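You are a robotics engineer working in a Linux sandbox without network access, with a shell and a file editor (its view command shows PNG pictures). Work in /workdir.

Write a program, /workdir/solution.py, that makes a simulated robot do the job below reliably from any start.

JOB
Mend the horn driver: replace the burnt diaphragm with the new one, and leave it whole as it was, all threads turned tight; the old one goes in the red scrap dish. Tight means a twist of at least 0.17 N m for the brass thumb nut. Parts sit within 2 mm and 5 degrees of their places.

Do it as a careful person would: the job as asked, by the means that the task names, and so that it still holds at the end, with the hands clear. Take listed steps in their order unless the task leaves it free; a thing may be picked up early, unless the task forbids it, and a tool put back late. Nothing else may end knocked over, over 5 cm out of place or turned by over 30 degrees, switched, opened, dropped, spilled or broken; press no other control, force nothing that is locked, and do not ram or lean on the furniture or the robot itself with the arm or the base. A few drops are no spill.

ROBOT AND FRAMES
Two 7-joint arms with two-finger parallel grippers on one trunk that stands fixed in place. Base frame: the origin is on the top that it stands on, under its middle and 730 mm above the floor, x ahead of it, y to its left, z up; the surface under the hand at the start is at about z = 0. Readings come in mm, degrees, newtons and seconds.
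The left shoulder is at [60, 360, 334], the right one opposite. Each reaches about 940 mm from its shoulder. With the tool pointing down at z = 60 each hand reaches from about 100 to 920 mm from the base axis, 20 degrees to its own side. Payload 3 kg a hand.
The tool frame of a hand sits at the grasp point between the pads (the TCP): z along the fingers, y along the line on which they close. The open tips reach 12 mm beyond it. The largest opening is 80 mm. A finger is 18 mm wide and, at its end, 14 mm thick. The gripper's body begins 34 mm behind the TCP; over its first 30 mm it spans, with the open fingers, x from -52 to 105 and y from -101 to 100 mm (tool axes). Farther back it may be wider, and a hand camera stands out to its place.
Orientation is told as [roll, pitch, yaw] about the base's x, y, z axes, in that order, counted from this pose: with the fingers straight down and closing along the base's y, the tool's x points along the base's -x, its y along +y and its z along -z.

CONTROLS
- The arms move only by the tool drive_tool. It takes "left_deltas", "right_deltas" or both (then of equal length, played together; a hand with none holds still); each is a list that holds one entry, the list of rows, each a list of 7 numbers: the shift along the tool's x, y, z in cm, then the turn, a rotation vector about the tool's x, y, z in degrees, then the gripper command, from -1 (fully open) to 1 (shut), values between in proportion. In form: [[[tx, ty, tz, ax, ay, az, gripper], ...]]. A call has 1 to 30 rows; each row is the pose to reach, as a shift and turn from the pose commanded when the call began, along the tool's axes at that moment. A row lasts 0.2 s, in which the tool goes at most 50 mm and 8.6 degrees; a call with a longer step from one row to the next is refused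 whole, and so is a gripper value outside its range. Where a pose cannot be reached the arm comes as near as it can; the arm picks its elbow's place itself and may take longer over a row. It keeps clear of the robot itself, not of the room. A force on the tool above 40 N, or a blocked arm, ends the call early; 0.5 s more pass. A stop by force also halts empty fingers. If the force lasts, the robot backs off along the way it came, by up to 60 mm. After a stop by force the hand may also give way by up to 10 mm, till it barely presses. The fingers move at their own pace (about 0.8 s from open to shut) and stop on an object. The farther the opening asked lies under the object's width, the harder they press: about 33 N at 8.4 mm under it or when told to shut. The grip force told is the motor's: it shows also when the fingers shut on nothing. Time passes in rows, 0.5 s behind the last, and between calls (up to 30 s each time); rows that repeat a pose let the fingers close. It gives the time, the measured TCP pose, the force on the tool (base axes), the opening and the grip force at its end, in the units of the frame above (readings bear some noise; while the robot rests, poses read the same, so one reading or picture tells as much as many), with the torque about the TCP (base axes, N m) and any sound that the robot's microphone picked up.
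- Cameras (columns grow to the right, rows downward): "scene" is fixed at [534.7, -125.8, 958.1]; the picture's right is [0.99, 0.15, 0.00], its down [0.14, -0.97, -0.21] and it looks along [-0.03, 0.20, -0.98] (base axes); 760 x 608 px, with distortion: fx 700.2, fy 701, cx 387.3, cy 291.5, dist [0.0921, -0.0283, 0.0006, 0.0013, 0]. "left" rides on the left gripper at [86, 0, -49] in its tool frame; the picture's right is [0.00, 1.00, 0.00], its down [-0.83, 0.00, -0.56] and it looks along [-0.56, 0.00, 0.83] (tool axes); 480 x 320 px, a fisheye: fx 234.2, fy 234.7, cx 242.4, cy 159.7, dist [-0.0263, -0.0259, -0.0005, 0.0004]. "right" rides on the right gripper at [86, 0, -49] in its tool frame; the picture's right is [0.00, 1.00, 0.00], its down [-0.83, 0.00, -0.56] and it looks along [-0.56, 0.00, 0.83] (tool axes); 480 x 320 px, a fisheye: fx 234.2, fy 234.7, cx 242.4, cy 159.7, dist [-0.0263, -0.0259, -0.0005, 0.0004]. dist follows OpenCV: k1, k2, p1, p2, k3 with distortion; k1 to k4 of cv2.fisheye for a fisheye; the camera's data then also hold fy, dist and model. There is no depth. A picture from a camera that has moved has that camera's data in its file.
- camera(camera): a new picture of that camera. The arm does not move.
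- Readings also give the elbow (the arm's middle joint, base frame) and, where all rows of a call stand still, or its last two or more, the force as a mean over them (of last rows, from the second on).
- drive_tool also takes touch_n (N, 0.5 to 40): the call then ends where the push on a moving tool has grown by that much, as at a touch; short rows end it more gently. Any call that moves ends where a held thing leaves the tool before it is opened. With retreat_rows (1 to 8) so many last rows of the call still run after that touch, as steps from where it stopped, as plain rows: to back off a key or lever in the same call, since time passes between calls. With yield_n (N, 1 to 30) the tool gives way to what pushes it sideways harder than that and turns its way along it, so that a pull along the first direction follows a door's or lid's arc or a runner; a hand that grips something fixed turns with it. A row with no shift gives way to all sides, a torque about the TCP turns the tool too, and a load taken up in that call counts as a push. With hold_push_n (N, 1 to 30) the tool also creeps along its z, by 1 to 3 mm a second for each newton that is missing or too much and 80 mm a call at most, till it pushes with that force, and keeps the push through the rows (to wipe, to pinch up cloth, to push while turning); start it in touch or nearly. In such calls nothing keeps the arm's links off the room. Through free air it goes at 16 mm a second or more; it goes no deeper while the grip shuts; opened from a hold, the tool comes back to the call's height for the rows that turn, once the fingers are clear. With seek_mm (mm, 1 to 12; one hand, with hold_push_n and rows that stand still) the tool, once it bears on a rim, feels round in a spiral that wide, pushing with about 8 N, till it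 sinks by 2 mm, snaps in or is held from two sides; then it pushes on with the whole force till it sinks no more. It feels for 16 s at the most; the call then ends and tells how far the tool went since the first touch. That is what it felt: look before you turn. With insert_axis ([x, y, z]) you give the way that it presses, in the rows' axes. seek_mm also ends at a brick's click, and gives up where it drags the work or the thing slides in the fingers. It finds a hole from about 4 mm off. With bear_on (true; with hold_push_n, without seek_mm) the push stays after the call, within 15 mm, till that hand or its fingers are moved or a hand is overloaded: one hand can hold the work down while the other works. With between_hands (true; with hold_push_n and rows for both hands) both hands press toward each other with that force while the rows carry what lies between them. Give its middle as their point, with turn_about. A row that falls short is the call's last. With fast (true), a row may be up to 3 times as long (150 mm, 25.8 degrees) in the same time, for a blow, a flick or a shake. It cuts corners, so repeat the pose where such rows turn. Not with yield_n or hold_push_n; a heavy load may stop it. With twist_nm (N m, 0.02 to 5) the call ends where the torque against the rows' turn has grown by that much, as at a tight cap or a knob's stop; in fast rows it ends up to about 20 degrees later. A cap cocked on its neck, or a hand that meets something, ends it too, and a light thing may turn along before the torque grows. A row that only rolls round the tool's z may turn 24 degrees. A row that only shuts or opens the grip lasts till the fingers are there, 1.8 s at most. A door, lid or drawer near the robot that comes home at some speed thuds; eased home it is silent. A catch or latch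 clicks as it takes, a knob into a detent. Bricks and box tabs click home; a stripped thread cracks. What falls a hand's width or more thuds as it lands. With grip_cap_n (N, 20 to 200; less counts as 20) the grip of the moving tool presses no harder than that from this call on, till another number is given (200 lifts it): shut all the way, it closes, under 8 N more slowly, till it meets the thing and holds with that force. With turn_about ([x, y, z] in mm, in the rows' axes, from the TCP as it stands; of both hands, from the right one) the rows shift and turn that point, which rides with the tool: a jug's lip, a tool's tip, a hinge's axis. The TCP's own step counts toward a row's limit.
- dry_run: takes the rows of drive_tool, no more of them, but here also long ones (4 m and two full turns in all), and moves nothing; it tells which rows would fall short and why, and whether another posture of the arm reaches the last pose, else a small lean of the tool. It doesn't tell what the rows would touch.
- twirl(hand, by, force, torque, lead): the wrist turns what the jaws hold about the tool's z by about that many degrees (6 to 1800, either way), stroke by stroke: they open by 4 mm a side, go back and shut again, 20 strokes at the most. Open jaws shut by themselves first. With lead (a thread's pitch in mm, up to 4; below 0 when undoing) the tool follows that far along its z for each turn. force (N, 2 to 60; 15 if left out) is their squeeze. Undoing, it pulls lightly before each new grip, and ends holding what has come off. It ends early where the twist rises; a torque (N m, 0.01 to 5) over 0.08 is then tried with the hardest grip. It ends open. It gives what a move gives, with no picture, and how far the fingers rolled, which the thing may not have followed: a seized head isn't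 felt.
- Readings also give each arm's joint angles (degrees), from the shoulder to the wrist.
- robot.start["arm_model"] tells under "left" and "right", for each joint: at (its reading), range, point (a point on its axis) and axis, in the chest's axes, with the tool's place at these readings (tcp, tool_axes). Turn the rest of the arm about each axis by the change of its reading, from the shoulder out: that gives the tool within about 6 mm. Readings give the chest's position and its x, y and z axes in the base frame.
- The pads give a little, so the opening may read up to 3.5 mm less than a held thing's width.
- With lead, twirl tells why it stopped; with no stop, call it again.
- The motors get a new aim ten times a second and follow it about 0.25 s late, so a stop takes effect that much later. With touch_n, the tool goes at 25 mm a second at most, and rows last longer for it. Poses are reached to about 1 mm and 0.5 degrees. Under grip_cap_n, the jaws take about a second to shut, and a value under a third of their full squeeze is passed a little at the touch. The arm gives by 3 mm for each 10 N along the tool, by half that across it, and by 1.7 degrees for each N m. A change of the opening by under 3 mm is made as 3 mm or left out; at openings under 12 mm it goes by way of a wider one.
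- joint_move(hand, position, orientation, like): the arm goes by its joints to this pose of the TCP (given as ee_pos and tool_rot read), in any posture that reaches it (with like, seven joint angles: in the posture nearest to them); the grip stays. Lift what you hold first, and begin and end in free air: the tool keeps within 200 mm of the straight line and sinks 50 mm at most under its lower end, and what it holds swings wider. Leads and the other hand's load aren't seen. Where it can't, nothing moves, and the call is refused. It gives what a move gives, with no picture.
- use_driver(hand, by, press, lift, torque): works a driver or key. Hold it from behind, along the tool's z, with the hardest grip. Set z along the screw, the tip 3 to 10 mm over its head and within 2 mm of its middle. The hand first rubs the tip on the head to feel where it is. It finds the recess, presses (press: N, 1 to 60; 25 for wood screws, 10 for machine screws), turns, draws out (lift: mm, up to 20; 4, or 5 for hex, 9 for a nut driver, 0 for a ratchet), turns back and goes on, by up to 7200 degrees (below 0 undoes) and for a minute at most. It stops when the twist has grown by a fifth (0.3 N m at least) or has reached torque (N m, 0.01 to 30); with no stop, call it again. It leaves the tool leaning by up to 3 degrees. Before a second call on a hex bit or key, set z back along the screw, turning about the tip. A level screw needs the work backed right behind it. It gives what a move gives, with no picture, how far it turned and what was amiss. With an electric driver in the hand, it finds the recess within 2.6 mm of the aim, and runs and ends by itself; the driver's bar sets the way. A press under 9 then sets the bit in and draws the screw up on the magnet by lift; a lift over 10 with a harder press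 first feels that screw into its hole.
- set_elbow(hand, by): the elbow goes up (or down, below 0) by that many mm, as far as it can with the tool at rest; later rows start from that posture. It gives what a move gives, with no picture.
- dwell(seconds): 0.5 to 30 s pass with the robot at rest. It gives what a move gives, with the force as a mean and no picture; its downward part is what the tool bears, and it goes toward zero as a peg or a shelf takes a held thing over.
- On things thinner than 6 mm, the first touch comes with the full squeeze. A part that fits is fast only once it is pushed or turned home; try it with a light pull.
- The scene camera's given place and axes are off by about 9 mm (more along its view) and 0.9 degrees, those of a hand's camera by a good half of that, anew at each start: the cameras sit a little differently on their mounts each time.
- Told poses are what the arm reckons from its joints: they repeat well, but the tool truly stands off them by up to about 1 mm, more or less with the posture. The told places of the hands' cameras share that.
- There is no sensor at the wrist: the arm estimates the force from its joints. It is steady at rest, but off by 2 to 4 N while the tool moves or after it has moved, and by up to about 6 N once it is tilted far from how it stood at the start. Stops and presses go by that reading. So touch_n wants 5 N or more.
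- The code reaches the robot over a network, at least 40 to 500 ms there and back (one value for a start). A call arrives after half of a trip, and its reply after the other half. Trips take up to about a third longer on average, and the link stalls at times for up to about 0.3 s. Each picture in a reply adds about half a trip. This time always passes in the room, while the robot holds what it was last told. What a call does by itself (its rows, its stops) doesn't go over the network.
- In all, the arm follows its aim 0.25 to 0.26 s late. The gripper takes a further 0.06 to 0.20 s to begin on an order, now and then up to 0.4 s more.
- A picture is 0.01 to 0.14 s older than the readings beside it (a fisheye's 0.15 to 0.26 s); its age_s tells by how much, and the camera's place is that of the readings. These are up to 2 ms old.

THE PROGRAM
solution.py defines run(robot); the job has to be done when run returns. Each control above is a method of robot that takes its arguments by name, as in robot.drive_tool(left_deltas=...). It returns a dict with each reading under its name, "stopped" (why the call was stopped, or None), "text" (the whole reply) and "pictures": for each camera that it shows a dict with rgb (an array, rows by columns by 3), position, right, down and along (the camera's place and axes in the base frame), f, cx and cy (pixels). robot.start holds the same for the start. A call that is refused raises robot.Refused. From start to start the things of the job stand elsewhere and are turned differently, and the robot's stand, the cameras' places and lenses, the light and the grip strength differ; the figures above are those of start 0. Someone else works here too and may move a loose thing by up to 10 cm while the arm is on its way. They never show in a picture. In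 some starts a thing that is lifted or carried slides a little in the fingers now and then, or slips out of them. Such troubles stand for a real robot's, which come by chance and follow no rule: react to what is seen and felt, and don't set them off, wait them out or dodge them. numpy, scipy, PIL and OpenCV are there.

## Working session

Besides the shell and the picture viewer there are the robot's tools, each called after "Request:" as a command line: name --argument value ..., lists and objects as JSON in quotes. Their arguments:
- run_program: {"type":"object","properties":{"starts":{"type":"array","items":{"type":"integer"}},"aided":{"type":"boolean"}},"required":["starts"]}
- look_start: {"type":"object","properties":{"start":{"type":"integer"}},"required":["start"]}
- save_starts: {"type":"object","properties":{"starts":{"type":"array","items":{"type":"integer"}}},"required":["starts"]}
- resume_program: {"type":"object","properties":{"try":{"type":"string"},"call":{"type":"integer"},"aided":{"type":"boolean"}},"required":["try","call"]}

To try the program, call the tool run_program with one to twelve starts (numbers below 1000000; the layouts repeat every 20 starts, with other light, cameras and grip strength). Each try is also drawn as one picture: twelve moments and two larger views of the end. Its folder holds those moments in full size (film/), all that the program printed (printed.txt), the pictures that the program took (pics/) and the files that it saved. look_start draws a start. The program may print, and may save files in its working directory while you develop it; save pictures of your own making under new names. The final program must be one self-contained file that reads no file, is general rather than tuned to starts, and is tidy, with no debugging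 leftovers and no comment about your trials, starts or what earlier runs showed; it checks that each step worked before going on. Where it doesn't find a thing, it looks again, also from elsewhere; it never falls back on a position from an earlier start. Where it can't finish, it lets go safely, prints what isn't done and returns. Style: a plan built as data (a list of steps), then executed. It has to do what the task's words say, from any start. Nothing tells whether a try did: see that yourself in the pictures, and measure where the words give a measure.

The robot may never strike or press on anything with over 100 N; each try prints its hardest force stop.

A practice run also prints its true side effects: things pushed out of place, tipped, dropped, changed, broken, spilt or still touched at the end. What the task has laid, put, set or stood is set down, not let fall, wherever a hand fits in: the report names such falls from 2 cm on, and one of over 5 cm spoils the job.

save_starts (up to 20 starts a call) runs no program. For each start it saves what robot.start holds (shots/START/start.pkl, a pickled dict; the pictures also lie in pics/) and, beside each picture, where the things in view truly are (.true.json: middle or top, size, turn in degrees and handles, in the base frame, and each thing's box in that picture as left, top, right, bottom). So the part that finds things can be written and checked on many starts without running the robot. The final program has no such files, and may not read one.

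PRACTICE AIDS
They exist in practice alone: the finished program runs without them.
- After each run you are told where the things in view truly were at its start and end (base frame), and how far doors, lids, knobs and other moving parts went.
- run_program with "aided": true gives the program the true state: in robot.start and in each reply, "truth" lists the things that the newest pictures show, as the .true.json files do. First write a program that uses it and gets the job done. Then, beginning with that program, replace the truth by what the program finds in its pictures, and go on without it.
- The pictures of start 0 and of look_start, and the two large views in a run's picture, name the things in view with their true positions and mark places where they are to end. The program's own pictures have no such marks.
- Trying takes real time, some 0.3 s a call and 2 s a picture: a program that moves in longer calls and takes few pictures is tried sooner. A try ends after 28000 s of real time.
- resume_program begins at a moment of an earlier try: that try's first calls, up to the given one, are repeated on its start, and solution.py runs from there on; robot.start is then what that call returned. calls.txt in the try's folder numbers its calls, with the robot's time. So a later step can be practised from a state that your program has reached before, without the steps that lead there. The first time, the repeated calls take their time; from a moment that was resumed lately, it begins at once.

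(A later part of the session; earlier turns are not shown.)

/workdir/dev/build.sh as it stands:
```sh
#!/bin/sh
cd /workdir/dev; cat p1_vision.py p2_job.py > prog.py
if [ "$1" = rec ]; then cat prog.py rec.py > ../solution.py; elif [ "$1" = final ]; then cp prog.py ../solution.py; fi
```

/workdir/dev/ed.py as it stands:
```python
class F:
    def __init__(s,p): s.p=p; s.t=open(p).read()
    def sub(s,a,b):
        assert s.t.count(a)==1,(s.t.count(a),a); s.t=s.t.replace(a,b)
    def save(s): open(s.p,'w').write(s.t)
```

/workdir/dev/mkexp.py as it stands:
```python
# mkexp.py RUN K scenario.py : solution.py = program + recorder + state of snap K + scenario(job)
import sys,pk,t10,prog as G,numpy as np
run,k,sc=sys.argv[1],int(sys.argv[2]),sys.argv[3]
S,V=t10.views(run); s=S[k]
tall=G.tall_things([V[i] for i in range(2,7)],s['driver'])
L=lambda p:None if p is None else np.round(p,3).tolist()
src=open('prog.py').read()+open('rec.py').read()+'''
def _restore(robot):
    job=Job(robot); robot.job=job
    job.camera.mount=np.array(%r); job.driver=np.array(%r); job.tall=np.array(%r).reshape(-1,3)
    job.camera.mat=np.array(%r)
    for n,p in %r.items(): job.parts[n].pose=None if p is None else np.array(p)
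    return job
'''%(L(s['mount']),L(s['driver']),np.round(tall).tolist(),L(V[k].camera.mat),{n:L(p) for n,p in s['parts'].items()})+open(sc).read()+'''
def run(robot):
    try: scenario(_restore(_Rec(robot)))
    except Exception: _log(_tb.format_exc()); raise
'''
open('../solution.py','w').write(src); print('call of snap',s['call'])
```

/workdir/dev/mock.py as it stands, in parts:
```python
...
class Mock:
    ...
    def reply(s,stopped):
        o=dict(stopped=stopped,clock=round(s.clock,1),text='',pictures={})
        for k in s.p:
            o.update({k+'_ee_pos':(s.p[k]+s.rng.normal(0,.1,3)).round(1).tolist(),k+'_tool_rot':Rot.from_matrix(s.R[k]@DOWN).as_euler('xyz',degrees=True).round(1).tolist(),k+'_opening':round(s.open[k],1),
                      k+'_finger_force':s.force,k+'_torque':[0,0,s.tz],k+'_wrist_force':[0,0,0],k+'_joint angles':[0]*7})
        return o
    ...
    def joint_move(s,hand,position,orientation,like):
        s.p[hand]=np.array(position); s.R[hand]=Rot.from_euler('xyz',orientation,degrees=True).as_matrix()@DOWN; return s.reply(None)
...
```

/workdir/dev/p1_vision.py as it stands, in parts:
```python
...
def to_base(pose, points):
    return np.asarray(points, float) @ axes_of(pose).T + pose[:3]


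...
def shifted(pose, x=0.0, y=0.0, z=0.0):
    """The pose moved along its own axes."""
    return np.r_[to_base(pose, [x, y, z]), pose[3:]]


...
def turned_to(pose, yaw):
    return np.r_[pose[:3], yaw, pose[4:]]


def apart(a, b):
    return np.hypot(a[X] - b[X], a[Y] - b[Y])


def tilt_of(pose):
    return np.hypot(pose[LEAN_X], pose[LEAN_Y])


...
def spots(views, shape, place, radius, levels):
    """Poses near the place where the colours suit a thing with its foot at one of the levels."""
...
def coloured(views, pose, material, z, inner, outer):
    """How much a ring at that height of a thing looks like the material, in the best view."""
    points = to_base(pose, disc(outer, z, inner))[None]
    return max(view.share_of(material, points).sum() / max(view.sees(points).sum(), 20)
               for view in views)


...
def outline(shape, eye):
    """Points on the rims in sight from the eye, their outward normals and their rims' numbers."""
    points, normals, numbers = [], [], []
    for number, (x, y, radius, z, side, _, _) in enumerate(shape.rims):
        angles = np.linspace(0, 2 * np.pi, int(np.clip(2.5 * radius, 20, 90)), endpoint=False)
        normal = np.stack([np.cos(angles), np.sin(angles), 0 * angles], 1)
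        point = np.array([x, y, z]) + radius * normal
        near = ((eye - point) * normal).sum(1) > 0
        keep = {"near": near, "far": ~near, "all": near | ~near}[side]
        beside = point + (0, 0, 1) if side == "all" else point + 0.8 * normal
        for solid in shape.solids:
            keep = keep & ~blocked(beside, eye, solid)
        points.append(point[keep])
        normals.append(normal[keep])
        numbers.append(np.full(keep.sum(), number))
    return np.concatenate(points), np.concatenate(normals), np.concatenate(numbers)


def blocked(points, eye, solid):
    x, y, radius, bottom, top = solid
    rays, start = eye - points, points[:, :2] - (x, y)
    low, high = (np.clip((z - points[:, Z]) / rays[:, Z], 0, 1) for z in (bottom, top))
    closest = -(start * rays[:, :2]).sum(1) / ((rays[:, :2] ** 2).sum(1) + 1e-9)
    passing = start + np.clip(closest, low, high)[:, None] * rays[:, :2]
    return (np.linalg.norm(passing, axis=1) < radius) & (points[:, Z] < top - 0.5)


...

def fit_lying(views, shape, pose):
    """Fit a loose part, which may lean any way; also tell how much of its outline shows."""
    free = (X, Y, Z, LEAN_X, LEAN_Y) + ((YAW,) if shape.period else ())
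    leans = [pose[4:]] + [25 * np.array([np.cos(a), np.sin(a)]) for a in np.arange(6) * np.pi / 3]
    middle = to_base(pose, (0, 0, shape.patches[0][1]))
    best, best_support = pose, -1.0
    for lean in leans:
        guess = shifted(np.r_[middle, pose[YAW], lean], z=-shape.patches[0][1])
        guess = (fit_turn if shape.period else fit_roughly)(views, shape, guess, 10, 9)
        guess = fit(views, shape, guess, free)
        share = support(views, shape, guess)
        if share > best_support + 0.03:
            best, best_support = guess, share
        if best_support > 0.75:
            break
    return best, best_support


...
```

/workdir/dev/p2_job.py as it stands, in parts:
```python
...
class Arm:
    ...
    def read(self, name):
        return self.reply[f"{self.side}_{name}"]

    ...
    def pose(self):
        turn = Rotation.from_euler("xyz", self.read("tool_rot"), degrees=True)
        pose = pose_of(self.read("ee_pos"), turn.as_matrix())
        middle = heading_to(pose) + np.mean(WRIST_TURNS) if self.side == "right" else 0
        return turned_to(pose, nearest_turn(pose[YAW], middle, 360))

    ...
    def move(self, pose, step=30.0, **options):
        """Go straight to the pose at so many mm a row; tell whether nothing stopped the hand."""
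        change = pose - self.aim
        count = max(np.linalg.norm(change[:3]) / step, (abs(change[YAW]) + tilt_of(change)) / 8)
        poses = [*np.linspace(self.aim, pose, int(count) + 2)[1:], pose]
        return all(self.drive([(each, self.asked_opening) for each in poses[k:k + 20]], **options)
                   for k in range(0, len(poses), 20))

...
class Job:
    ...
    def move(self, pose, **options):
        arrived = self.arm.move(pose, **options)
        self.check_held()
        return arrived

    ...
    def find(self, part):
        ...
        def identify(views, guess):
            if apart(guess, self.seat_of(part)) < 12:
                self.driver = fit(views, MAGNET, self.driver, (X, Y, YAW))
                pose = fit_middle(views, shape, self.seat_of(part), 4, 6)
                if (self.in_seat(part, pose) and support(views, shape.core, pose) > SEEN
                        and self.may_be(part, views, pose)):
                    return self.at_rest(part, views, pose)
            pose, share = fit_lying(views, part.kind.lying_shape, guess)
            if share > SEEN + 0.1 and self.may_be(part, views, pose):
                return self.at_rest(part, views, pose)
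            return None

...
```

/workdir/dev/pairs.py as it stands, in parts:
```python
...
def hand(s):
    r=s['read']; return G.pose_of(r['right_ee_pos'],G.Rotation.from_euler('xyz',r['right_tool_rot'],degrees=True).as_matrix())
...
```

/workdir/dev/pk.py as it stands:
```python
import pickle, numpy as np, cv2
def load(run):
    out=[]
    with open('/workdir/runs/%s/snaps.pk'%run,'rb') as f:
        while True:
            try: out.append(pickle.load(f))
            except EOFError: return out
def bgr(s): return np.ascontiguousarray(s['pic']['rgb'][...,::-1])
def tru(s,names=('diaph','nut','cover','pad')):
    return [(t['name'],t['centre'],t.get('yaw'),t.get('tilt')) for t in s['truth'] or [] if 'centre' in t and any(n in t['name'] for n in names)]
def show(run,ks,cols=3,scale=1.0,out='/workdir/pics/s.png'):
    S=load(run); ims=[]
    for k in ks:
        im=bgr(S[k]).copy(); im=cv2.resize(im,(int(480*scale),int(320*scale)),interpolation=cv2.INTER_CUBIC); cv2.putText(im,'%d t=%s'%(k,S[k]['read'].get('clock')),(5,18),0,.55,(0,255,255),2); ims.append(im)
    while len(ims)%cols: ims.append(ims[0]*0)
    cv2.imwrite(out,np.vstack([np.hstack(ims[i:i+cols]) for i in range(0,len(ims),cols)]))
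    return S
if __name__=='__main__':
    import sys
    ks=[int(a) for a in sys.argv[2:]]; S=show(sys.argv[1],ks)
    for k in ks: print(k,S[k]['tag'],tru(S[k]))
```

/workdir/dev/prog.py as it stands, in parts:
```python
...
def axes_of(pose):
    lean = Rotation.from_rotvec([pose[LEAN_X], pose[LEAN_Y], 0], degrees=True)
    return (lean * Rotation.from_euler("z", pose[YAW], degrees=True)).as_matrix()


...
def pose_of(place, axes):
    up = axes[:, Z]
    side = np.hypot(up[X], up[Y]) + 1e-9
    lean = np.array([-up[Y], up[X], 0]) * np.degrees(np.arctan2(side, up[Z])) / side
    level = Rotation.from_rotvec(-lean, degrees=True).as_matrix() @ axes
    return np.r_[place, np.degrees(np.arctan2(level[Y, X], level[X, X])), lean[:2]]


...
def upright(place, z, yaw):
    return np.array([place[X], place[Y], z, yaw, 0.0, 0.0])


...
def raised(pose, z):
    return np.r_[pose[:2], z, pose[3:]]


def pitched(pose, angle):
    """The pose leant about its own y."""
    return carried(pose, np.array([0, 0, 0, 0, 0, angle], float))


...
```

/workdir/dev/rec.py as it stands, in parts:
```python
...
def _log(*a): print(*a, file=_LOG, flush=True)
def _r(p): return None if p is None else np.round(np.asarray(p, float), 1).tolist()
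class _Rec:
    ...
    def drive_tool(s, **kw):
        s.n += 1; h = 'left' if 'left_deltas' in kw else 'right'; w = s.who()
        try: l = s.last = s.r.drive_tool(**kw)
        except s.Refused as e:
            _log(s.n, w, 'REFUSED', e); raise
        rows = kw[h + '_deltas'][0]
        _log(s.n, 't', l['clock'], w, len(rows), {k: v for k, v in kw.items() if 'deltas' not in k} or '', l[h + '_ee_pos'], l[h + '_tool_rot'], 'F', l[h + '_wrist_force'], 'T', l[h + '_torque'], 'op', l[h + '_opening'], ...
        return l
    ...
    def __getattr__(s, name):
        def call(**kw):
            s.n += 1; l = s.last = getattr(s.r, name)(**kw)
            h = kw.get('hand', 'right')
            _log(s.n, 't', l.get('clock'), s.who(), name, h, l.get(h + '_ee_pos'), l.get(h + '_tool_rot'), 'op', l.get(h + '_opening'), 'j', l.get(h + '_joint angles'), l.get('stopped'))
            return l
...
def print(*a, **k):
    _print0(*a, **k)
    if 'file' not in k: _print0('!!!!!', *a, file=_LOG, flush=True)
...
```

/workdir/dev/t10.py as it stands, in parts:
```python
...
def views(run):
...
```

```bash
cd /workdir/dev; cat > tl.sh <<'E'
#!/bin/sh
# tl.sh RUN PATTERN [n] : log from the last match of PATTERN on
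n=$(grep -n "$2" ../runs/$1/log.txt | tail -1 | cut -d: -f1); sed -n "$n,\$p" ../runs/$1/log.txt | grep -v 'views_of>look>travel\|likely_places>look>' | sed -e 's/ T \[[^]]*\]//' -e 's/seat>take_squarely>//' -e 's/; the commanded pose.*//' -e 's/_move>move>move/mv/' -e 's/_find>find>search/F/' -e 's/the force on the tool changed by as much as was asked.*/touch/' -e "s/{'touch_n': /{t/" -e "s/{'grip_cap_n': /{g/" -e 's/stopped in row//' -e 's/(right hand)://' | cut -c1-${4:-210} | head -${3:-40}
E
chmod +x tl.sh; ./tl.sh 018_start30 '#### DROP' 32; ./tl.sh 018_start31 '#### DROP' 60 | grep 'FOUND\|STOP\|!!!\|PIC'
```

```text
#### DROP felt pad [-88.7, -11.8, 134.6]
!!!!! seat felt pad: the felt pad slipped out of the fingers
210 t 502.0 recover>jaws 1  [367.5, -43.2, 134.8] [0.1, -0.1, 104.9] F [-0.5, 0.1, 1.1] op 11.9 0.1 j [149, -5, 28, -55]  
212 PIC 44 seat>F>views_of>look>snap
214 PIC 45 seat>F>views_of>look>snap
    FOUND s=0.96 c=1.00 felt pad  [359.3, -64.1, 9.4, 104.9, 0.0, 0.0] | err [-0.7, -0.1, 0.4] true [360.0, -64.0, 15.0] yaw 81.0 tilt 0
215 t 512.5 take>reach_for>travel>mv 8  [357.1, -72.4, 135.7] [-0.3, -19.9, 74.8] F [0.1, -1.1, 0.0] op 56.2 0.0 j [158, 63, 9, -85]  
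216 t 516.9 take>reach_for>travel>mv 18 {t10} [357.4, -73.2, 53.7] [-0.2, -19.9, 74.7] F [0.3, -0.5, 2.2] op 56.2 0.1 j [142, 113, -3, -141]  
217 PIC 46 take>reach_for>snap
218 t 519.4 take>reach_for>mv 7 {t8} [358.6, -65.7, 33.0] [-0.2, -19.8, 74.7] F [-0.8, -0.7, 1.5] op 56.2 0.0 j [139, 121, 0, -148]  
219 t 521.4 take>reach_for>mv 6 {t6} [359.8, -63.9, 27.2] [-0.3, -19.9, 74.7] F [0.3, -0.5, 1.3] op 56.2 0.2 j [138, 122, 0, -150]  
220 t 522.5 take>reach_for>settle>move 2  [359.7, -64.0, 27.2] [-0.3, -19.9, 74.7] F [0.3, -0.5, 1.3] op 56.2 0.1 j [138, 122, 0, -150]  
221 t 523.7 take>reach_for>settle>move 2  [359.0, -63.2, 27.2] [-0.3, -19.9, 74.7] F [-0.1, -0.1, 1.6] op 56.2 0.0 j [138, 122, 0, -150]  
    REACHED felt pad  [359.2, -64.1, 9.4, 104.9, 0.0, 0.0] | err [-0.8, -0.1, 0.4] true [360.0, -64.0, 15.0] yaw 81.0 tilt 0
222 t 526.5 take>jaws 1 {g21.0} [358.5, -63.3, 27.3] [-0.2, -19.8, 74.8] F [-0.2, 0.0, 1.7] op 28.6 18.2 j [138, 122, 0, -150]  
223 t 528.0 take>mv 4 {t15} [359.1, -64.1, 35.4] [-0.2, -19.8, 74.8] F [0.1, -0.6, 1.0] op 27.8 19.6 j [139, 120, -1, -147]  
224 t 530.4 take>rise>mv 8  [358.1, -63.5, 135.6] [-0.2, -19.9, 74.7] F [0.7, -0.9, -0.8] op 27.8 19.0 j [139, 118, -27, -153]  
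225 t 531.9 lay_aside>bare_places>look_before>look>mv 9  [358.1, -64.0, 233.3] [-0.3, -19.9, 74.8] F [1.2, -0.6, 1.1] op 27.8 19.1 j [128, 164, -33, -197]  
227 t 533.1 lay_aside>bare_places>look_before>look>swing>move 8  [356.7, -65.5, 235.4] [-0.8, -19.7, 72.9] F [0.5, -1.1, 1.1] op 27.8 19.0 j [129, 165, -32, -196]  
!!!!! seat felt pad: the right hand did not get where it was sent
228 t 534.1 seat>lay_aside>bare_places>look_before>look>mv 5  [356.0, -66.8, 245.2] [-1.7, -20.4, 72.9] F [0.1, -0.8, 0.0] op 27.8 19.6 j [130, 165, -33, -196]  
230 t 535.3 seat>lay_aside>bare_places>look_before>look>swing>move 7  [356.0, -66.7, 245.2] [-1.7, -20.4, 72.9] F [0.0, -0.9, -0.2] op 27.8 18.9 j [130, 165, -33, -195]  
!!!!! seat felt pad: the right hand did not get where it was sent
231 t 536.3 seat>lay_aside>bare_places>look_before>look>mv 5  [354.3, -68.4, 252.0] [-2.6, -21.1, 72.8] F [0.3, -1.1, -0.7] op 27.8 18.7 j [130, 165, -32, -195]  
233 t 537.6 seat>lay_aside>bare_places>look_before>look>swing>move 8  [354.4, -68.4, 251.1] [-2.4, -20.7, 72.1] F [0.4, -1.0, -0.7] op 27.8 19.4 j [130, 165, -33, -194]  
!!!!! seat felt pad: the right hand did not get where it was sent
234 t 538.5 seat>lay_aside>bare_places>look_before>look>mv 5  [354.6, -68.5, 253.0] [-2.6, -21.1, 72.2] F [1.0, -0.9, 0.2] op 27.8 19.0 j [130, 165, -32, -194]  
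236 t 539.8 seat>lay_aside>bare_places>look_before>look>swing>move 7  [353.4, -68.7, 252.0] [-2.4, -20.6, 71.2] F [1.1, -0.9, 0.3] op 27.8 19.1 j [130, 165, -33, -193]  
!!!!! seat felt pad: the right hand did not get where it was sent
237 t 540.8 seat>lay_aside>bare_places>look_before>look>mv 5  [353.6, -68.9, 254.8] [-2.6, -21.1, 71.2] F [0.7, -1.0, -0.4] op 27.8 20.2 j [130, 165, -33, -193]  
239 t 542.0 seat>lay_aside>bare_places>look_before>look>swing>move 7  [353.7, -68.9, 253.8] [-2.4, -20.6, 70.1] F [0.7, -1.4, -0.1] op 27.8 18.9 j [130, 165, -33, -192]  
!!!!! seat felt pad: the right hand did not get where it was sent
!!!!! seat felt pad: the felt pad slipped out of the fingers
256 PIC 53 seat>F>views_of>look>snap
258 PIC 54 seat>F>views_of>look>snap
    FOUND s=0.92 c=1.00 felt pad  [367.0, -48.5, 10.7, 112.7, 7.7, -5.2] | err [0.4, -0.3, -0.4] true [366.0, -49.0, 17.0] yaw 132.0 tilt 8
261 PIC 55 take>reach_for>snap
262 t 603.4 take>reach_for>mv 7 {t8} [364.8, -51.0, 40.7] [1.5, -9.2, 45.2] F [-0.9, -1.0, -1.0] op 56.1 0.0 j [153, 0, -2, -1] STOP  6  touch
263 t 604.8 take>reach_for>mv 11 {t6} [364.8, -51.4, 40.5] [1.5, -9.3, 45.1] F [-1.5, -1.9, -1.0] op 56.1 0.0 j [153, 0, -3, -1] STOP  4  touch
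!!!!! seat felt pad: the fingers met something on the way to the felt pad
267 PIC 56 seat>F>views_of>look>snap
269 PIC 57 seat>F>views_of>look>snap
    FOUND s=0.98 c=1.00 felt pad  [366.8, -48.1, 10.9, 112.7, 8.9, -3.8] | err [0.4, 0.0, -0.1] true [366.0, -49.0, 17.0] yaw 132.0 tilt 8
272 PIC 58 take>reach_for>snap
273 t 626.2 take>reach_for>mv 7 {t8} [365.1, -53.3, 40.2] [1.4, -9.6, 60.1] F [0.0, 0.4, 0.6] op 56.4 0.1 j [153, 14, -2, -29] STOP  6  touch
274 t 627.6 take>reach_for>mv 11 {t6} [365.4, -53.5, 40.3] [1.4, -9.8, 60.2] F [0.9, -0.4, -0.9] op 56.4 0.0 j [153, 14, -2, -29] STOP  3  touch
!!!!! seat felt pad: the fingers met something on the way to the felt pad
278 PIC 59 seat>F>views_of>look>snap
280 PIC 60 seat>F>views_of>look>snap
    FOUND s=0.98 c=1.00 felt pad  [367.3, -47.9, 11.1, 112.7, 8.8, -4.8] | err [0.8, 0.2, -0.0] true [366.0, -49.0, 17.0] yaw 132.0 tilt 8
283 PIC 61 take>reach_for>snap
284 t 648.7 take>reach_for>mv 7 {t8} [364.8, -52.3, 39.7] [0.0, -10.1, 60.2] F [-0.2, 0.1, -0.2] op 56.1 0.0 j [153, 9, -3, -24] STOP  6  touch
285 t 650.1 take>reach_for>mv 11 {t6} [364.8, -52.5, 39.8] [0.1, -9.9, 60.2] F [-0.7, 0.9, -0.6] op 56.1 0.0 j [153, 9, -3, -24] STOP  3  touch
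!!!!! seat felt pad: the fingers met something on the way to the felt pad
289 PIC 62 seat>F>views_of>look>snap
291 PIC 63 seat>F>views_of>look>snap
    FOUND s=1.00 c=1.00 felt pad  [367.0, -48.1, 11.2, 112.7, 7.9, -4.0] | err [0.6, 0.1, 0.2] true [366.0, -49.0, 17.0] yaw 132.0 tilt 8
!!!!! seat felt pad: the hand did not get where it was sent
298 PIC 64 seat>F>views_of>look>snap
300 PIC 65 seat>F>views_of>look>snap
    FOUND s=0.94 c=1.00 felt pad  [367.4, -48.0, 10.9, 112.7, 7.8, -5.3] | err [0.8, 0.2, -0.2] true [366.0, -49.0, 17.0] yaw 132.0 tilt 8
303 PIC 66 take>reach_for>snap
304 t 693.8 take>reach_for>mv 7 {t8} [364.9, -51.5, 40.2] [1.8, -9.4, 45.1] F [0.7, 0.4, 0.5] op 56.1 0.1 j [150, -45, 0, 34] STOP  6  touch
305 t 695.0 take>reach_for>mv 11 {t6} [364.6, -51.3, 40.2] [1.7, -9.4, 45.1] F [-0.6, 0.3, -0.8] op 56.1 0.0 j [150, -45, 0, 34] STOP  3  touch
!!!!! seat felt pad: the fingers met something on the way to the felt pad
!!!!! Not done: seat felt pad, centre felt pad, seat cover, seat near nut, tighten near nut, seat far nut, tighten far nut, inspect burnt diaphragm
```

```bash
cd /workdir/dev; python - <<'E'
import pk,numpy as np,cv2,re
ims=[]
for run in ('018_start22','018_start24','018_start26'):
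    L=open('../runs/%s/log.txt'%run).read().split('#### DROP')[-1]
    ks=[int(k) for k in re.findall(r'PIC (\d+)',L)[:2]]; S=pk.load(run)
    print(run,ks,[t for t in pk.tru(S[ks[0]]) if ('nut' in t[0] or 'cover' in t[0])],[t for t in pk.tru(S[-1]) if ('nut' in t[0] or 'cover' in t[0])])
    ims.append(np.vstack([cv2.resize(pk.bgr(S[k])[20:260,90:390],None,fx=1.8,fy=1.8,interpolation=cv2.INTER_CUBIC) for k in ks]))
cv2.imwrite('../pics/s.png',np.hstack(ims))
E
./tl.sh 018_start22 '#### DROP' 400 | grep 'FOUND\|STOP\|!!!'; ./tl.sh 018_start24 '#### DROP' 400 | grep 'FOUND\|STOP\|!!!\|reach_for' | head -12
```

```text
018_start22 [77, 78] [('driver cover', [418.0, 8.0, 67.0], 45.0, 0), ('brass thumb nut', [397.0, -12.0, 91.0], -59.0, 65), ('brass thumb nut', [403.0, -137.0, 16.0], -60.0, 0)] [('driver cover', [419.0, 8.0, 67.0], 45.0, 0), ('brass thumb nut', [397.0, -12.0, 91.0], -56.0, 65), ('brass thumb nut', [403.0, -137.0, 16.0], -60.0, 0)]
018_start24 [67, 68] [('driver cover', [417.0, 7.0, 67.0], 45.0, 0), ('brass thumb nut', [389.0, 32.0, 68.0], 56.0, 90), ('brass thumb nut', [404.0, -138.0, 16.0], -70.0, 0)] [('driver cover', [417.0, 7.0, 67.0], 45.0, 0), ('brass thumb nut', [389.0, 32.0, 68.0], 56.0, 90), ('brass thumb nut', [404.0, -138.0, 16.0], -70.0, 0)]
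018_start26 [21, 22] [('driver cover', [389.0, -29.0, 71.0], 139.0, 53), ('brass thumb nut', [370.0, -164.0, 16.0], 106.0, 0), ('brass thumb nut', [403.0, -138.0, 16.0], -69.0, 0)] [('driver cover', [389.0, -29.0, 71.0], 139.0, 53), ('brass thumb nut', [370.0, -164.0, 16.0], 106.0, 0), ('brass thumb nut', [403.0, -138.0, 16.0], -69.0, 0)]
!!!!! seat near nut: the near nut slipped out of the fingers
!!!!! seat near nut: the near nut was not found
!!!!! seat near nut: the near nut was not found
    FOUND s=0.94 c=1.00 near nut  [392.5, -15.4, 88.7, 44.7, -38.8, 52.8] | err [0.6, 0.4, 0.6] true [397.0, -12.0, 91.0] yaw -59.0 tilt 65
445 t 1078.6 take>reach_for>mv 7 {t8} [399.0, -9.6, 91.3] [0.0, 0.1, 44.8] F [-1.1, -1.7, 0.4] op 40.7 0.0 j [139, 22, 26, -14] STOP  7  touch
446 t 1080.0 take>reach_for>mv 6 {t6} [399.0, -9.6, 91.3] [0.0, 0.1, 44.8] F [-1.3, -1.7, 0.7] op 40.7 0.0 j [139, 22, 26, -14] STOP  3  touch
!!!!! seat near nut: the fingers met something on the way to the near nut
!!!!! seat near nut: the near nut was not found
    FOUND s=0.62 c=0.98 near nut  [392.3, -15.9, 86.8, 44.7, -38.5, 50.1] | err [0.3, -0.1, -1.0] true [397.0, -12.0, 91.0] yaw -56.0 tilt 65
!!!!! seat near nut: the fingers did not get hold of the near nut
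!!!!! Not done: seat near nut, tighten near nut, seat far nut, tighten far nut, inspect burnt diaphragm
!!!!! seat near nut: the near nut slipped out of the fingers
!!!!! seat near nut: the hand did not get where it was sent
!!!!! seat near nut: the hand did not get where it was sent
!!!!! seat near nut: the hand did not get where it was sent
!!!!! seat near nut: the hand did not get where it was sent
!!!!! seat near nut: the hand did not get where it was sent
!!!!! Not done: seat near nut, tighten near nut, seat far nut, tighten far nut, inspect burnt diaphragm
```

View /workdir/pics/s.png

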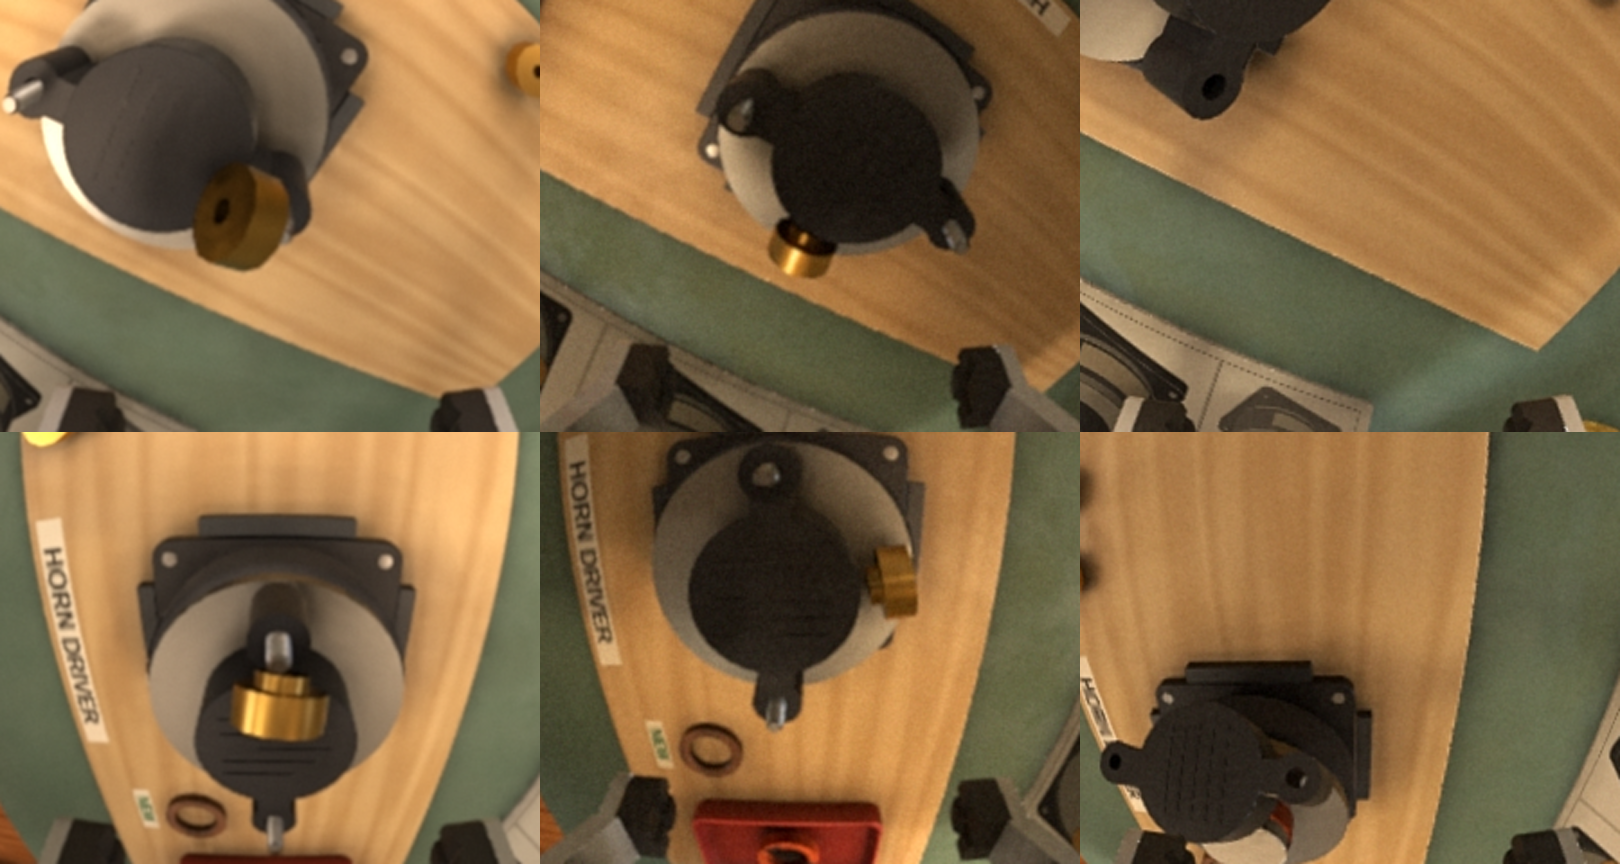

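```bash
cd /workdir/dev; ./tl.sh 018_start24 '#### DROP' 5; grep -B3 'did not get where' ../runs/018_start24/log.txt | head -8 | cut -c1-220; cat > x4.py <<'E'
def scenario(job):
    arm=job.arm; R=job.robot
    def J(tag): _log('  JJ',tag,_r(arm.pose),arm.read('joint angles'),arm.read('elbow'))
    def jm(pose,like=True):
        a=Rotation.from_matrix(axes_of(pose)).as_euler('xyz',degrees=True).tolist()
        try:
            arm.reply=R.joint_move(hand='right',position=pose[:3].tolist(),orientation=a,**(dict(like=EASY) if like else {})); arm.aim=arm.pose; J('jm ok'); return True
        except R.Refused as e:
            _log('  REFUSED',_r(pose),like,e); return False
    def elbow(by):
        arm.reply=R.set_elbow(hand='right',by=by); arm.aim=arm.pose; J('elbow %d'%by); _log(arm.reply['text'][:150])
    EASY=[72.3,-18.5,-46.5,135.3,-15.7,58.5,35.6]
    home=upright((380,-43),135,45)
    def trip(g):
        arm.move(raised(g,135)); J('over'); arm.move(g,step=10,touch_n=10); J('down'); arm.move(raised(g,135),step=15); J('up')
    def back():
        arm.move(home); J('home?')
        if abs(arm.read('joint angles')[4])>100:
            arm.aim=arm.pose
            for z in (135,200,260,350):
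                for p in ((380,-43),(480,-100)):
                    if jm(upright(p,z,45)): 
                        arm.move(home); return
            jm(upright((480,-100),260,45),False)
    J('start'); arm.asked_opening=56
    g=pose_of(np.array([357.4,-73.2,45]),Rotation.from_euler('xyz',[0,-20,75],degrees=True).as_matrix())
    trip(g); back()
    arm.move(home); elbow(-200); trip(g); back()
    g2=pitched(upright((350,-65),50,45),-33)
    arm.move(home); elbow(-200); trip(g2); back()
    arm.move(home); elbow(300); trip(g2); back()
    r=R.dry_run(right_deltas=[[[0,0,8,0,30,0,0],[0,0,8,0,60,0,0]]]); _log({k:v for k,v in r.items() if k!='pictures'})
E
python - <<'E'
from ed import F
r=F('rec.py')
r.sub("            s.n += 1; l = s.last = getattr(s.r, name)(**kw)\n","""            s.n += 1
            try: l = getattr(s.r, name)(**kw)
            except s.Refused as e:
                _log(s.n, name, 'REFUSED', e); raise
            if name != 'dry_run': s.last = l
""")
r.save()
E
python mkexp.py 018_start30 45 x4.py
```

```text
#### DROP near nut [-0.9, 17.9, 135.0]
!!!!! seat near nut: the near nut slipped out of the fingers
300 t 641.7 recover>jaws 1  [414.0, 21.2, 135.1] [-0.1, -0.1, 104.7] F [1.2, -1.3, -0.7] op 11.9 0.1 j [133, -19, 34, -44]  
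302 PIC 67 seat>F>views_of>look>snap
304 PIC 68 seat>F>views_of>look>snap
342 t 739.1 seat>_find>find>search>views_of>look>travel>_move>move>move 17  [756.4, 47.4, 133.8] [0.1, 0.2, 165.0] F [1.7, -0.9, 0.2] T [0.11, 0.0, 0.02] op 80.1 0.1 j [32, 3, 76, -135]  
343 PIC 87 seat>_find>find>search>views_of>look>snap
344 t 740.1 seat>_find>find>search>views_of>look>travel>_move>move>move 17  [756.4, 47.5, 133.9] [0.0, 0.2, 165.0] F [1.7, -0.9, 0.2] T [0.1, -0.01, 0.02] op 80.1 0.1 j [33, 3, 76, -135]  
!!!!! seat near nut: the hand did not get where it was sent
--
392 t 851.8 seat>_find>find>search>views_of>look>travel>_move>move>move 17  [756.0, -16.4, 134.1] [0.0, -0.2, 165.0] F [1.4, -1.1, -0.3] T [0.17, 0.1, 0.05] op 80.1 0.0 j [60, 3, 64, -140]  
393 PIC 110 seat>_find>find>search>views_of>look>snap
394 t 854.8 seat>_find>find>search>views_of>look>travel>_move>move>move 17  [787.4, -8.5, 134.5] [0.0, -0.3, 86.3] F [0.4, 0.4, -0.5] T [-0.19, 0.02, 0.07] op 80.1 0.2 j [28, 8, 78, -62]  
call of snap 214
```

Request:
resume_program --try "018_start30" --call 213 --aided true

```text
start 30: the program ran to its end; ended at 566 s after 23 calls; force stops 0; side effects: none; picture: runs/019_start30/film.png
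truly, at the start (base frame, mm): new diaphragm middle [617.0, 47.0, 18.0], turned -121.0 degrees; driver cover middle [417.0, 7.0, 67.0], turned 45.0 degrees; brass thumb nut middle [390.0, -21.0, 86.0], turned 45.0 degrees; brass thumb nut middle [445.0, 35.0, 86.0], turned 45.0 degrees; red scrap dish top [543.0, 157.0, 13.0], turned 113.0 degrees; red scrap dish middle [543.0, 157.0, 20.0], turned 113.0 degrees; horn driver leaflet middle [187.0, 195.0, 133.0], turned 44.0 degrees; horn driver magnet middle [417.0, 7.0, 51.0], turned 45.0 degrees; orange cloth middle [491.0, 519.0, 19.0], its own corners [[582.0, 476.0, 1.0], [563.0, 558.0, 1.0], [447.0, 513.0, 23.0], [507.0, 464.0, 1.0]], 22% lying open; driver repair board middle [421.0, 4.0, 8.0], turned 45.0 degrees
truly, at the end (base frame, mm): new diaphragm middle [415.0, 7.0, 58.0], turned -121.0 degrees; felt pad middle [360.0, -64.0, 15.0], turned 81.0 degrees; driver cover middle [284.0, -52.0, 21.0], turned 45.0 degrees; brass thumb nut middle [368.0, -165.0, 16.0], turned -68.0 degrees; brass thumb nut middle [400.0, -138.0, 16.0], turned -81.0 degrees; burnt diaphragm middle [542.0, 157.0, 22.0], turned 113.0 degrees; red scrap dish top [542.0, 157.0, 13.0], turned 113.0 degrees; horn driver magnet middle [415.0, 7.0, 51.0], turned 45.0 degrees; driver repair board middle [419.0, 3.0, 8.0], turned 45.0 degrees; red scrap dish middle [542.0, 157.0, 20.0], turned 113.0 degrees; horn driver leaflet middle [187.0, 195.0, 133.0], turned 44.0 degrees; orange cloth middle [491.0, 519.0, 19.0], its own corners [[582.0, 476.0, 1.0], [563.0, 558.0, 1.0], [447.0, 513.0, 23.0], [507.0, 464.0, 1.0]], 22% lying open
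```

```bash
cd /workdir/dev; grep 'JJ\|REFUSED\|^[a-z{]' ../runs/019_start30/log.txt | cut -c1-330
```

```text
  JJ start [388.2, -21.8, 135.1, 44.9, -0.3, -0.3] [14.1, 8.9, 30.7, 143.0, -9.9, 29.7, 8.2] [165.0, -289.7, 635.0]
  JJ over [357.2, -73.1, 135.2, 75.0, 19.6, -5.3] [5.3, -0.4, 45.5, 157.6, 64.8, 9.4, -87.3] [110.0, -295.8, 649.9]
  JJ down [357.9, -72.4, 44.8, 75.0, 19.6, -5.2] [21.5, 23.0, 28.4, 141.0, 117.6, -1.2, -146.5] [223.1, -254.0, 596.2]
  JJ up [357.1, -73.4, 134.6, 75.0, 19.5, -5.1] [5.6, -0.3, 45.2, 157.6, 64.7, 9.3, -87.2] [111.0, -296.0, 650.1]
  JJ home? [380.6, -43.4, 134.9, 44.6, -0.0, -0.1] [8.0, 6.0, 35.6, 147.0, -7.6, 28.2, 5.5] [152.0, -299.0, 641.1]
  JJ elbow -200 [381.0, -43.2, 134.8, 45.0, 0.3, 0.0] [-44.1, 69.7, 87.2, 140.2, -78.8, 72.5, 48.9] [331.0, -508.0, 439.8]
clock: 524.9
left_ee_pos: [520.1, 479.8, 420.4]
left_tool_rot: [0.0, 0.0, 0.0]
left_wrist_force: [-0.2, -1.0, -0.2]
left_torque: [0.13, -0.05, -0.05]
  JJ over [356.9, -72.4, 136.1, 74.8, 19.1, -5.2] [-62.7, 76.8, 84.1, 155.1, -96.4, 56.7, 19.6] [275.0, -597.0, 397.9]
  JJ down [356.5, -72.6, 45.4, 74.8, 19.1, -5.1] [-57.0, 80.1, 68.3, 150.5, -112.3, 52.3, 23.2] [296.9, -584.0, 358.1]
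  JJ up [356.5, -73.3, 135.4, 74.8, 19.1, -5.1] [-62.7, 76.3, 84.0, 155.1, -96.3, 56.3, 19.7] [274.0, -596.8, 400.1]
  JJ home? [379.3, -42.6, 136.1, 44.9, -0.2, -0.2] [-43.8, 69.8, 87.5, 140.2, -78.7, 73.2, 49.4] [332.0, -507.1, 440.1]
  JJ elbow -200 [379.5, -42.8, 135.8, 44.8, -0.0, 0.0] [-43.8, 98.5, 92.9, 139.8, -93.3, 98.4, 50.7] [343.0, -516.9, 290.8]
clock: 539.4
left_ee_pos: [520.0, 479.8, 420.3]
left_tool_rot: [0.0, 0.0, 0.0]
left_wrist_force: [-0.5, -0.6, 0.7]
left_torque: [0.0, -0.06, -0.12]
le
  JJ over [349.7, -64.9, 134.9, 44.9, 23.3, -23.1] [-63.8, 81.0, 81.0, 161.7, -125.3, 60.8, 63.5] [271.9, -606.0, 371.0]
  JJ down [349.8, -65.0, 49.6, 44.9, 23.2, -23.2] [-57.5, 81.3, 65.7, 156.2, -141.0, 56.5, 69.1] [294.0, -586.9, 348.0]
  JJ up [349.6, -65.1, 134.3, 44.9, 23.2, -23.2] [-63.4, 78.5, 81.4, 161.4, -124.7, 58.9, 64.7] [273.0, -602.0, 385.0]
  JJ home? [380.0, -42.8, 134.3, 45.1, 0.1, 0.2] [-44.1, 76.0, 88.3, 139.9, -81.9, 78.1, 49.7] [337.9, -514.9, 408.0]
  JJ elbow 300 [379.7, -42.8, 134.2, 45.0, 0.1, 0.1] [-21.5, 11.9, 63.3, 146.4, -21.3, 29.9, 14.9] [181.0, -328.8, 636.0]
clock: 553.5
left_ee_pos: [520.1, 479.7, 420.2]
left_tool_rot: [0.0, 0.0, 0.0]
left_wrist_force: [-1.2, -0.3, 0.6]
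left_torque: [-0.02, -0.18, -0.13]
  JJ over [350.5, -65.6, 135.7, 45.3, 23.3, -23.4] [-56.2, 40.4, 83.2, 156.6, -122.7, 28.2, 87.3] [245.8, -490.8, 568.1]
  JJ down [349.9, -65.6, 50.2, 45.3, 23.2, -23.3] [-42.6, 53.4, 64.5, 152.2, -140.5, 37.6, 93.6] [313.0, -490.9, 494.0]
  JJ up [349.7, -65.6, 135.4, 45.3, 23.2, -23.3] [-56.1, 40.3, 83.2, 156.6, -122.6, 28.2, 87.3] [245.9, -489.9, 569.2]
  JJ home? [380.1, -43.4, 135.2, 45.0, -0.1, -0.0] [-40.7, 40.2, 80.8, 142.3, -58.8, 48.2, 40.1] [274.9, -438.1, 567.0]
{'stopped': None, 'text': 'every row is in reach', 'every row is in reach': '', 'truth': [{'name': 'new diaphragm', 'centre': [415.0, 7.0, 58.0], 'size': [44.0, 44.0, 17.0], 'yaw': -121.0, 'tilt': 0, 'foot_top_z': [49.0, 66.0]}, {'name': 'driver cover', 'centre': [284.0, -52.0, 21.0], 'size': [96.0, 54.0, 24.0], 'yaw': 45.0, 'ti
```

```bash
cd /workdir/dev; cp p1_vision.py p1_v018.bak; cp p2_job.py p2_v018.bak; python - <<'E'
from ed import F
v=F('p1_vision.py')
v.sub('''        near = ((eye - point) * normal).sum(1) > 0
        keep = {"near": near, "far": ~near, "all": near | ~near}[side]
        beside = point + (0, 0, 1) if side == "all" else point + 0.8 * normal
        for solid in shape.solids:
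            keep = keep & ~blocked(beside, eye, solid)
''','''        near, over = ((eye - point) * normal).sum(1) > 0, eye[Z] > z
        keep = {"near": near == over, "far": near != over, "all": np.full(len(near), over)}[side]
        beside = point + (0, 0, 1) if side == "all" else point + 0.8 * normal
        for solid in shape.solids:
            keep = keep & ~blocked(beside, eye, solid)
        if abs(eye[Z] - z) < 0.5 * np.linalg.norm(eye):
            normal[:, Z] = {"near": -1, "far": 1, "all": 0}[side]
''')
v.sub('''    low, high = (np.clip((z - points[:, Z]) / rays[:, Z], 0, 1) for z in (bottom, top))
''','''    low, high = np.sort(np.clip([(z - points[:, Z]) / rays[:, Z] for z in (bottom, top)], 0, 1), 0)
''')
v.sub('''def fit_lying(views, shape, pose):
    """Fit a loose part, which may lean any way; also tell how much of its outline shows."""''','''def fit_lying(views, shape, pose, tilts):
    """Fit a loose part, trying the tilts every way; also tell how much of its outline shows."""''')
v.sub('''    leans = [pose[4:]] + [25 * np.array([np.cos(a), np.sin(a)]) for a in np.arange(6) * np.pi / 3]
''','''    leans = [pose[4:]] + [tilt * np.array([np.cos(angle), np.sin(angle)]) for tilt in tilts
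                          for angle in np.linspace(0, 2 * np.pi, 4 + tilt // 10, endpoint=False)]
''')
v.save()
j=F('p2_job.py')
j.sub("fit_lying(views, part.kind.lying_shape, guess)","fit_lying(views, part.kind.lying_shape, guess,\n                                    (25, 55, 85) if part.dropped else (25,))")
j.save()
E
./build.sh; cat > t42.py <<'E'
import t10,pk,re,time,numpy as np,prog as G,sys
np.set_printoptions(precision=1,suppress=True,linewidth=170)
for run,kind,name in (('018_start22',G.NUT,'nut'),('018_start24',G.NUT,'nut'),('018_start26',G.COVER,'cover')):
    S,V=t10.views(run); L=open('../runs/%s/log.txt'%run).read().split('#### DROP')[-1]
    ks=[int(k) for k in re.findall(r'PIC (\d+) \S*views_of',L)]; n=0
    for k in ks[::2]:
        t=[t for t in S[k+1]['truth'] if name in t['name'] and t['tilt']>30]
        if not t: continue
        c=np.array(t[0]['centre']); vs=[V[k],V[k+1]]; place=G.shifted(G.upright(vs[1].hand,9,vs[1].hand[3]),x=-30)
        if G.apart(place,c)>60: continue
        n+=1
        if n>4: break
        sp=G.spots(vs,kind.shape,G.turned_to(place,45),60,range(0,100,9))
        print(run,k,'true',c,t[0]['tilt'],'place off',round(G.apart(place,c)))
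        for g in sp:
            t0=time.time(); pose,share=G.fit_lying(vs,kind.lying_shape,g,(25,55,85))
            print('   spot',g[:3],'->',G.to_base(pose,(0,0,kind.height/2))-c,pose[3:],'tilt',round(G.tilt_of(pose)),'s %.2f c %.2f t %.1f'%(share,G.coloured(vs,pose,*kind.shape.patches[0][:4]),time.time()-t0))
E
python t42.py
```

```text
018_start22 77 true [397. -12.  91.] 65 place off 9
   spot [400.1 -10.3  81. ] -> [0.5 0.5 0.4] [ 45.  -42.3  55.1] tilt 69 s 0.77 c 0.94 t 1.6
   spot [426.1  17.7  36. ] -> [ 23.6  24.1 -42.7] [ 45.   34.  -23.2] tilt 41 s 0.08 c 0.87 t 2.2
   spot [378.1  -4.3  54. ] -> [ -8.5   6.  -18.4] [45.  51.1 23. ] tilt 56 s 0.42 c 0.95 t 2.2
   spot [358.1   5.7  27. ] -> [-36.9  35.6 -61.6] [ 45.   78.7 -47.6] tilt 92 s 0.38 c 0.91 t 2.2
018_start22 80 true [397. -12.  91.] 65 place off 24
   spot [400. -11.  81.] -> [1.  0.2 1. ] [ 45.  -39.3  53.2] tilt 66 s 0.63 c 0.97 t 2.2
   spot [416.   5.  18.] -> [ 11.6   5.6 -32.2] [ 45.  -49.1  66.9] tilt 83 s 0.18 c 0.87 t 2.2
   spot [374. -13.  54.] -> [ -5.6  -3.9 -22.2] [ 45.  -53.6 -56. ] tilt 78 s 0.30 c 1.00 t 2.2
018_start22 85 true [397. -12.  91.] 65 place off 43
   spot [400.5 -10.9  81. ] -> [ 3.5  2.3 -0. ] [45.  -6.  17.3] tilt 18 s 0.46 c 0.90 t 2.1
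   spot [386.5   9.1  36. ] -> [-15.1  27.5 -47.8] [  45.     4.1 -100.2] tilt 100 s 0.44 c 0.87 t 2.1
018_start22 96 true [397. -12.  91.] 65 place off 10
   spot [400.6 -11.5  81. ] -> [ 0.9  0.3 -0.1] [ 45.  -37.2  49.2] tilt 62 s 0.52 c 0.98 t 2.2
   spot [386.6  22.5  27. ] -> [ -3.4  11.9 -27.4] [45.   3.2 27.8] tilt 28 s 0.26 c 0.88 t 2.1
   spot [378.6 -17.5  45. ] -> [-11.2  -3.6 -38.3] [45.   3.9 11.6] tilt 12 s 0.28 c 0.98 t 2.1
   spot [356.6 -29.5  18. ] -> [-39.7 -10.  -57.9] [ 45.  -20.4  75.4] tilt 78 s 0.28 c 1.00 t 2.1
018_start24 67 true [389.  32.  68.] 90 place off 27
   spot [385.4  34.5  54. ] -> [-0.4  0.4 -1.2] [ 45.  -47.2 -68.5] tilt 83 s 0.67 c 0.99 t 1.9
   spot [395.4  54.5   0. ] -> [  1.6  15.9 -42.1] [45.  56.6 60.3] tilt 83 s 0.38 c 1.00 t 1.6
   spot [359.4  44.5  18. ] -> [-20.6   9.  -29.3] [ 45.  -55.3 -58.8] tilt 81 s 0.47 c 0.81 t 1.7
018_start24 70 true [389.  32.  68.] 90 place off 19
   spot [387.8  33.1  54. ] -> [ 0.4  0.3 -3.2] [ 45.  -60.1 -73. ] tilt 95 s 0.67 c 1.00 t 1.5
   spot [361.8  31.1   9. ] -> [-19.2 -10.2 -46.3] [ 45.  -40.5 -20.9] tilt 46 s 0.44 c 0.68 t 1.5
   spot [407.8  43.1   0. ] -> [ 20.    6.4 -61.5] [45.  81.  -8.4] tilt 81 s 0.42 c 0.85 t 1.4
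018_start24 75 true [389.  32.  68.] 90 place off 19
   spot [387.9  33.5  54. ] -> [ 1.3 -4.7  2.6] [ 45.   -8.7 -92.8] tilt 93 s 0.57 c 0.93 t 1.5
   spot [367.9  43.5   0. ] -> [-20.9  17.3 -66.6] [ 45.  -59.6 -61.5] tilt 86 s 0.50 c 1.00 t 1.5
   spot [415.9  51.5   0. ] -> [-5.5 -7.2 -0.8] [ 45.  -71.  -46.2] tilt 85 s 0.37 c 0.79 t 1.6
018_start24 80 true [389.  32.  68.] 90 place off 52
   spot [389.5  32.9  54. ] -> [ 0.7 -0.8 -0. ] [ 45.  -46.3 -74.8] tilt 88 s 0.62 c 1.00 t 1.5
018_start26 24 true [389. -29.  71.] 53 place off 43
   spot [393. -27.  63.] -> [ 0.7 -0.3  0.4] [-26.3  41.8 -34.8] tilt 54 s 0.44 c 0.99 t 14.1
018_start26 26 true [389. -29.  71.] 53 place off 33
   spot [397.1 -30.8  54. ] -> [  5.3   7.3 -11.7] [-32.1   2.4   6. ] tilt 6 s 0.38 c 1.00 t 21.5
018_start26 31 true [389. -29.  71.] 53 place off 12
   spot [397.6 -30.5  54. ] -> [ 1.  -0.3 -0.1] [-44.1  42.4 -32. ] tilt 53 s 0.63 c 1.00 t 14.1
   spot [357.6  -2.5  27. ] -> [-29.2  25.4 -33.6] [-17.2 -13.3 -22.7] tilt 26 s 0.28 c 0.84 t 20.3
018_start26 34 true [389. -29.  71.] 53 place off 40
   spot [391.4 -26.8  63. ] -> [ 0.4 -1.1  2. ] [-26.1  -3.6  -0.6] tilt 4 s 0.41 c 1.00 t 18.6
   spot [357.4   7.2  18. ] -> [-33.   33.  -45.8] [ 68.2  82.2 -13.2] tilt 83 s 0.33 c 1.00 t 13.8
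```

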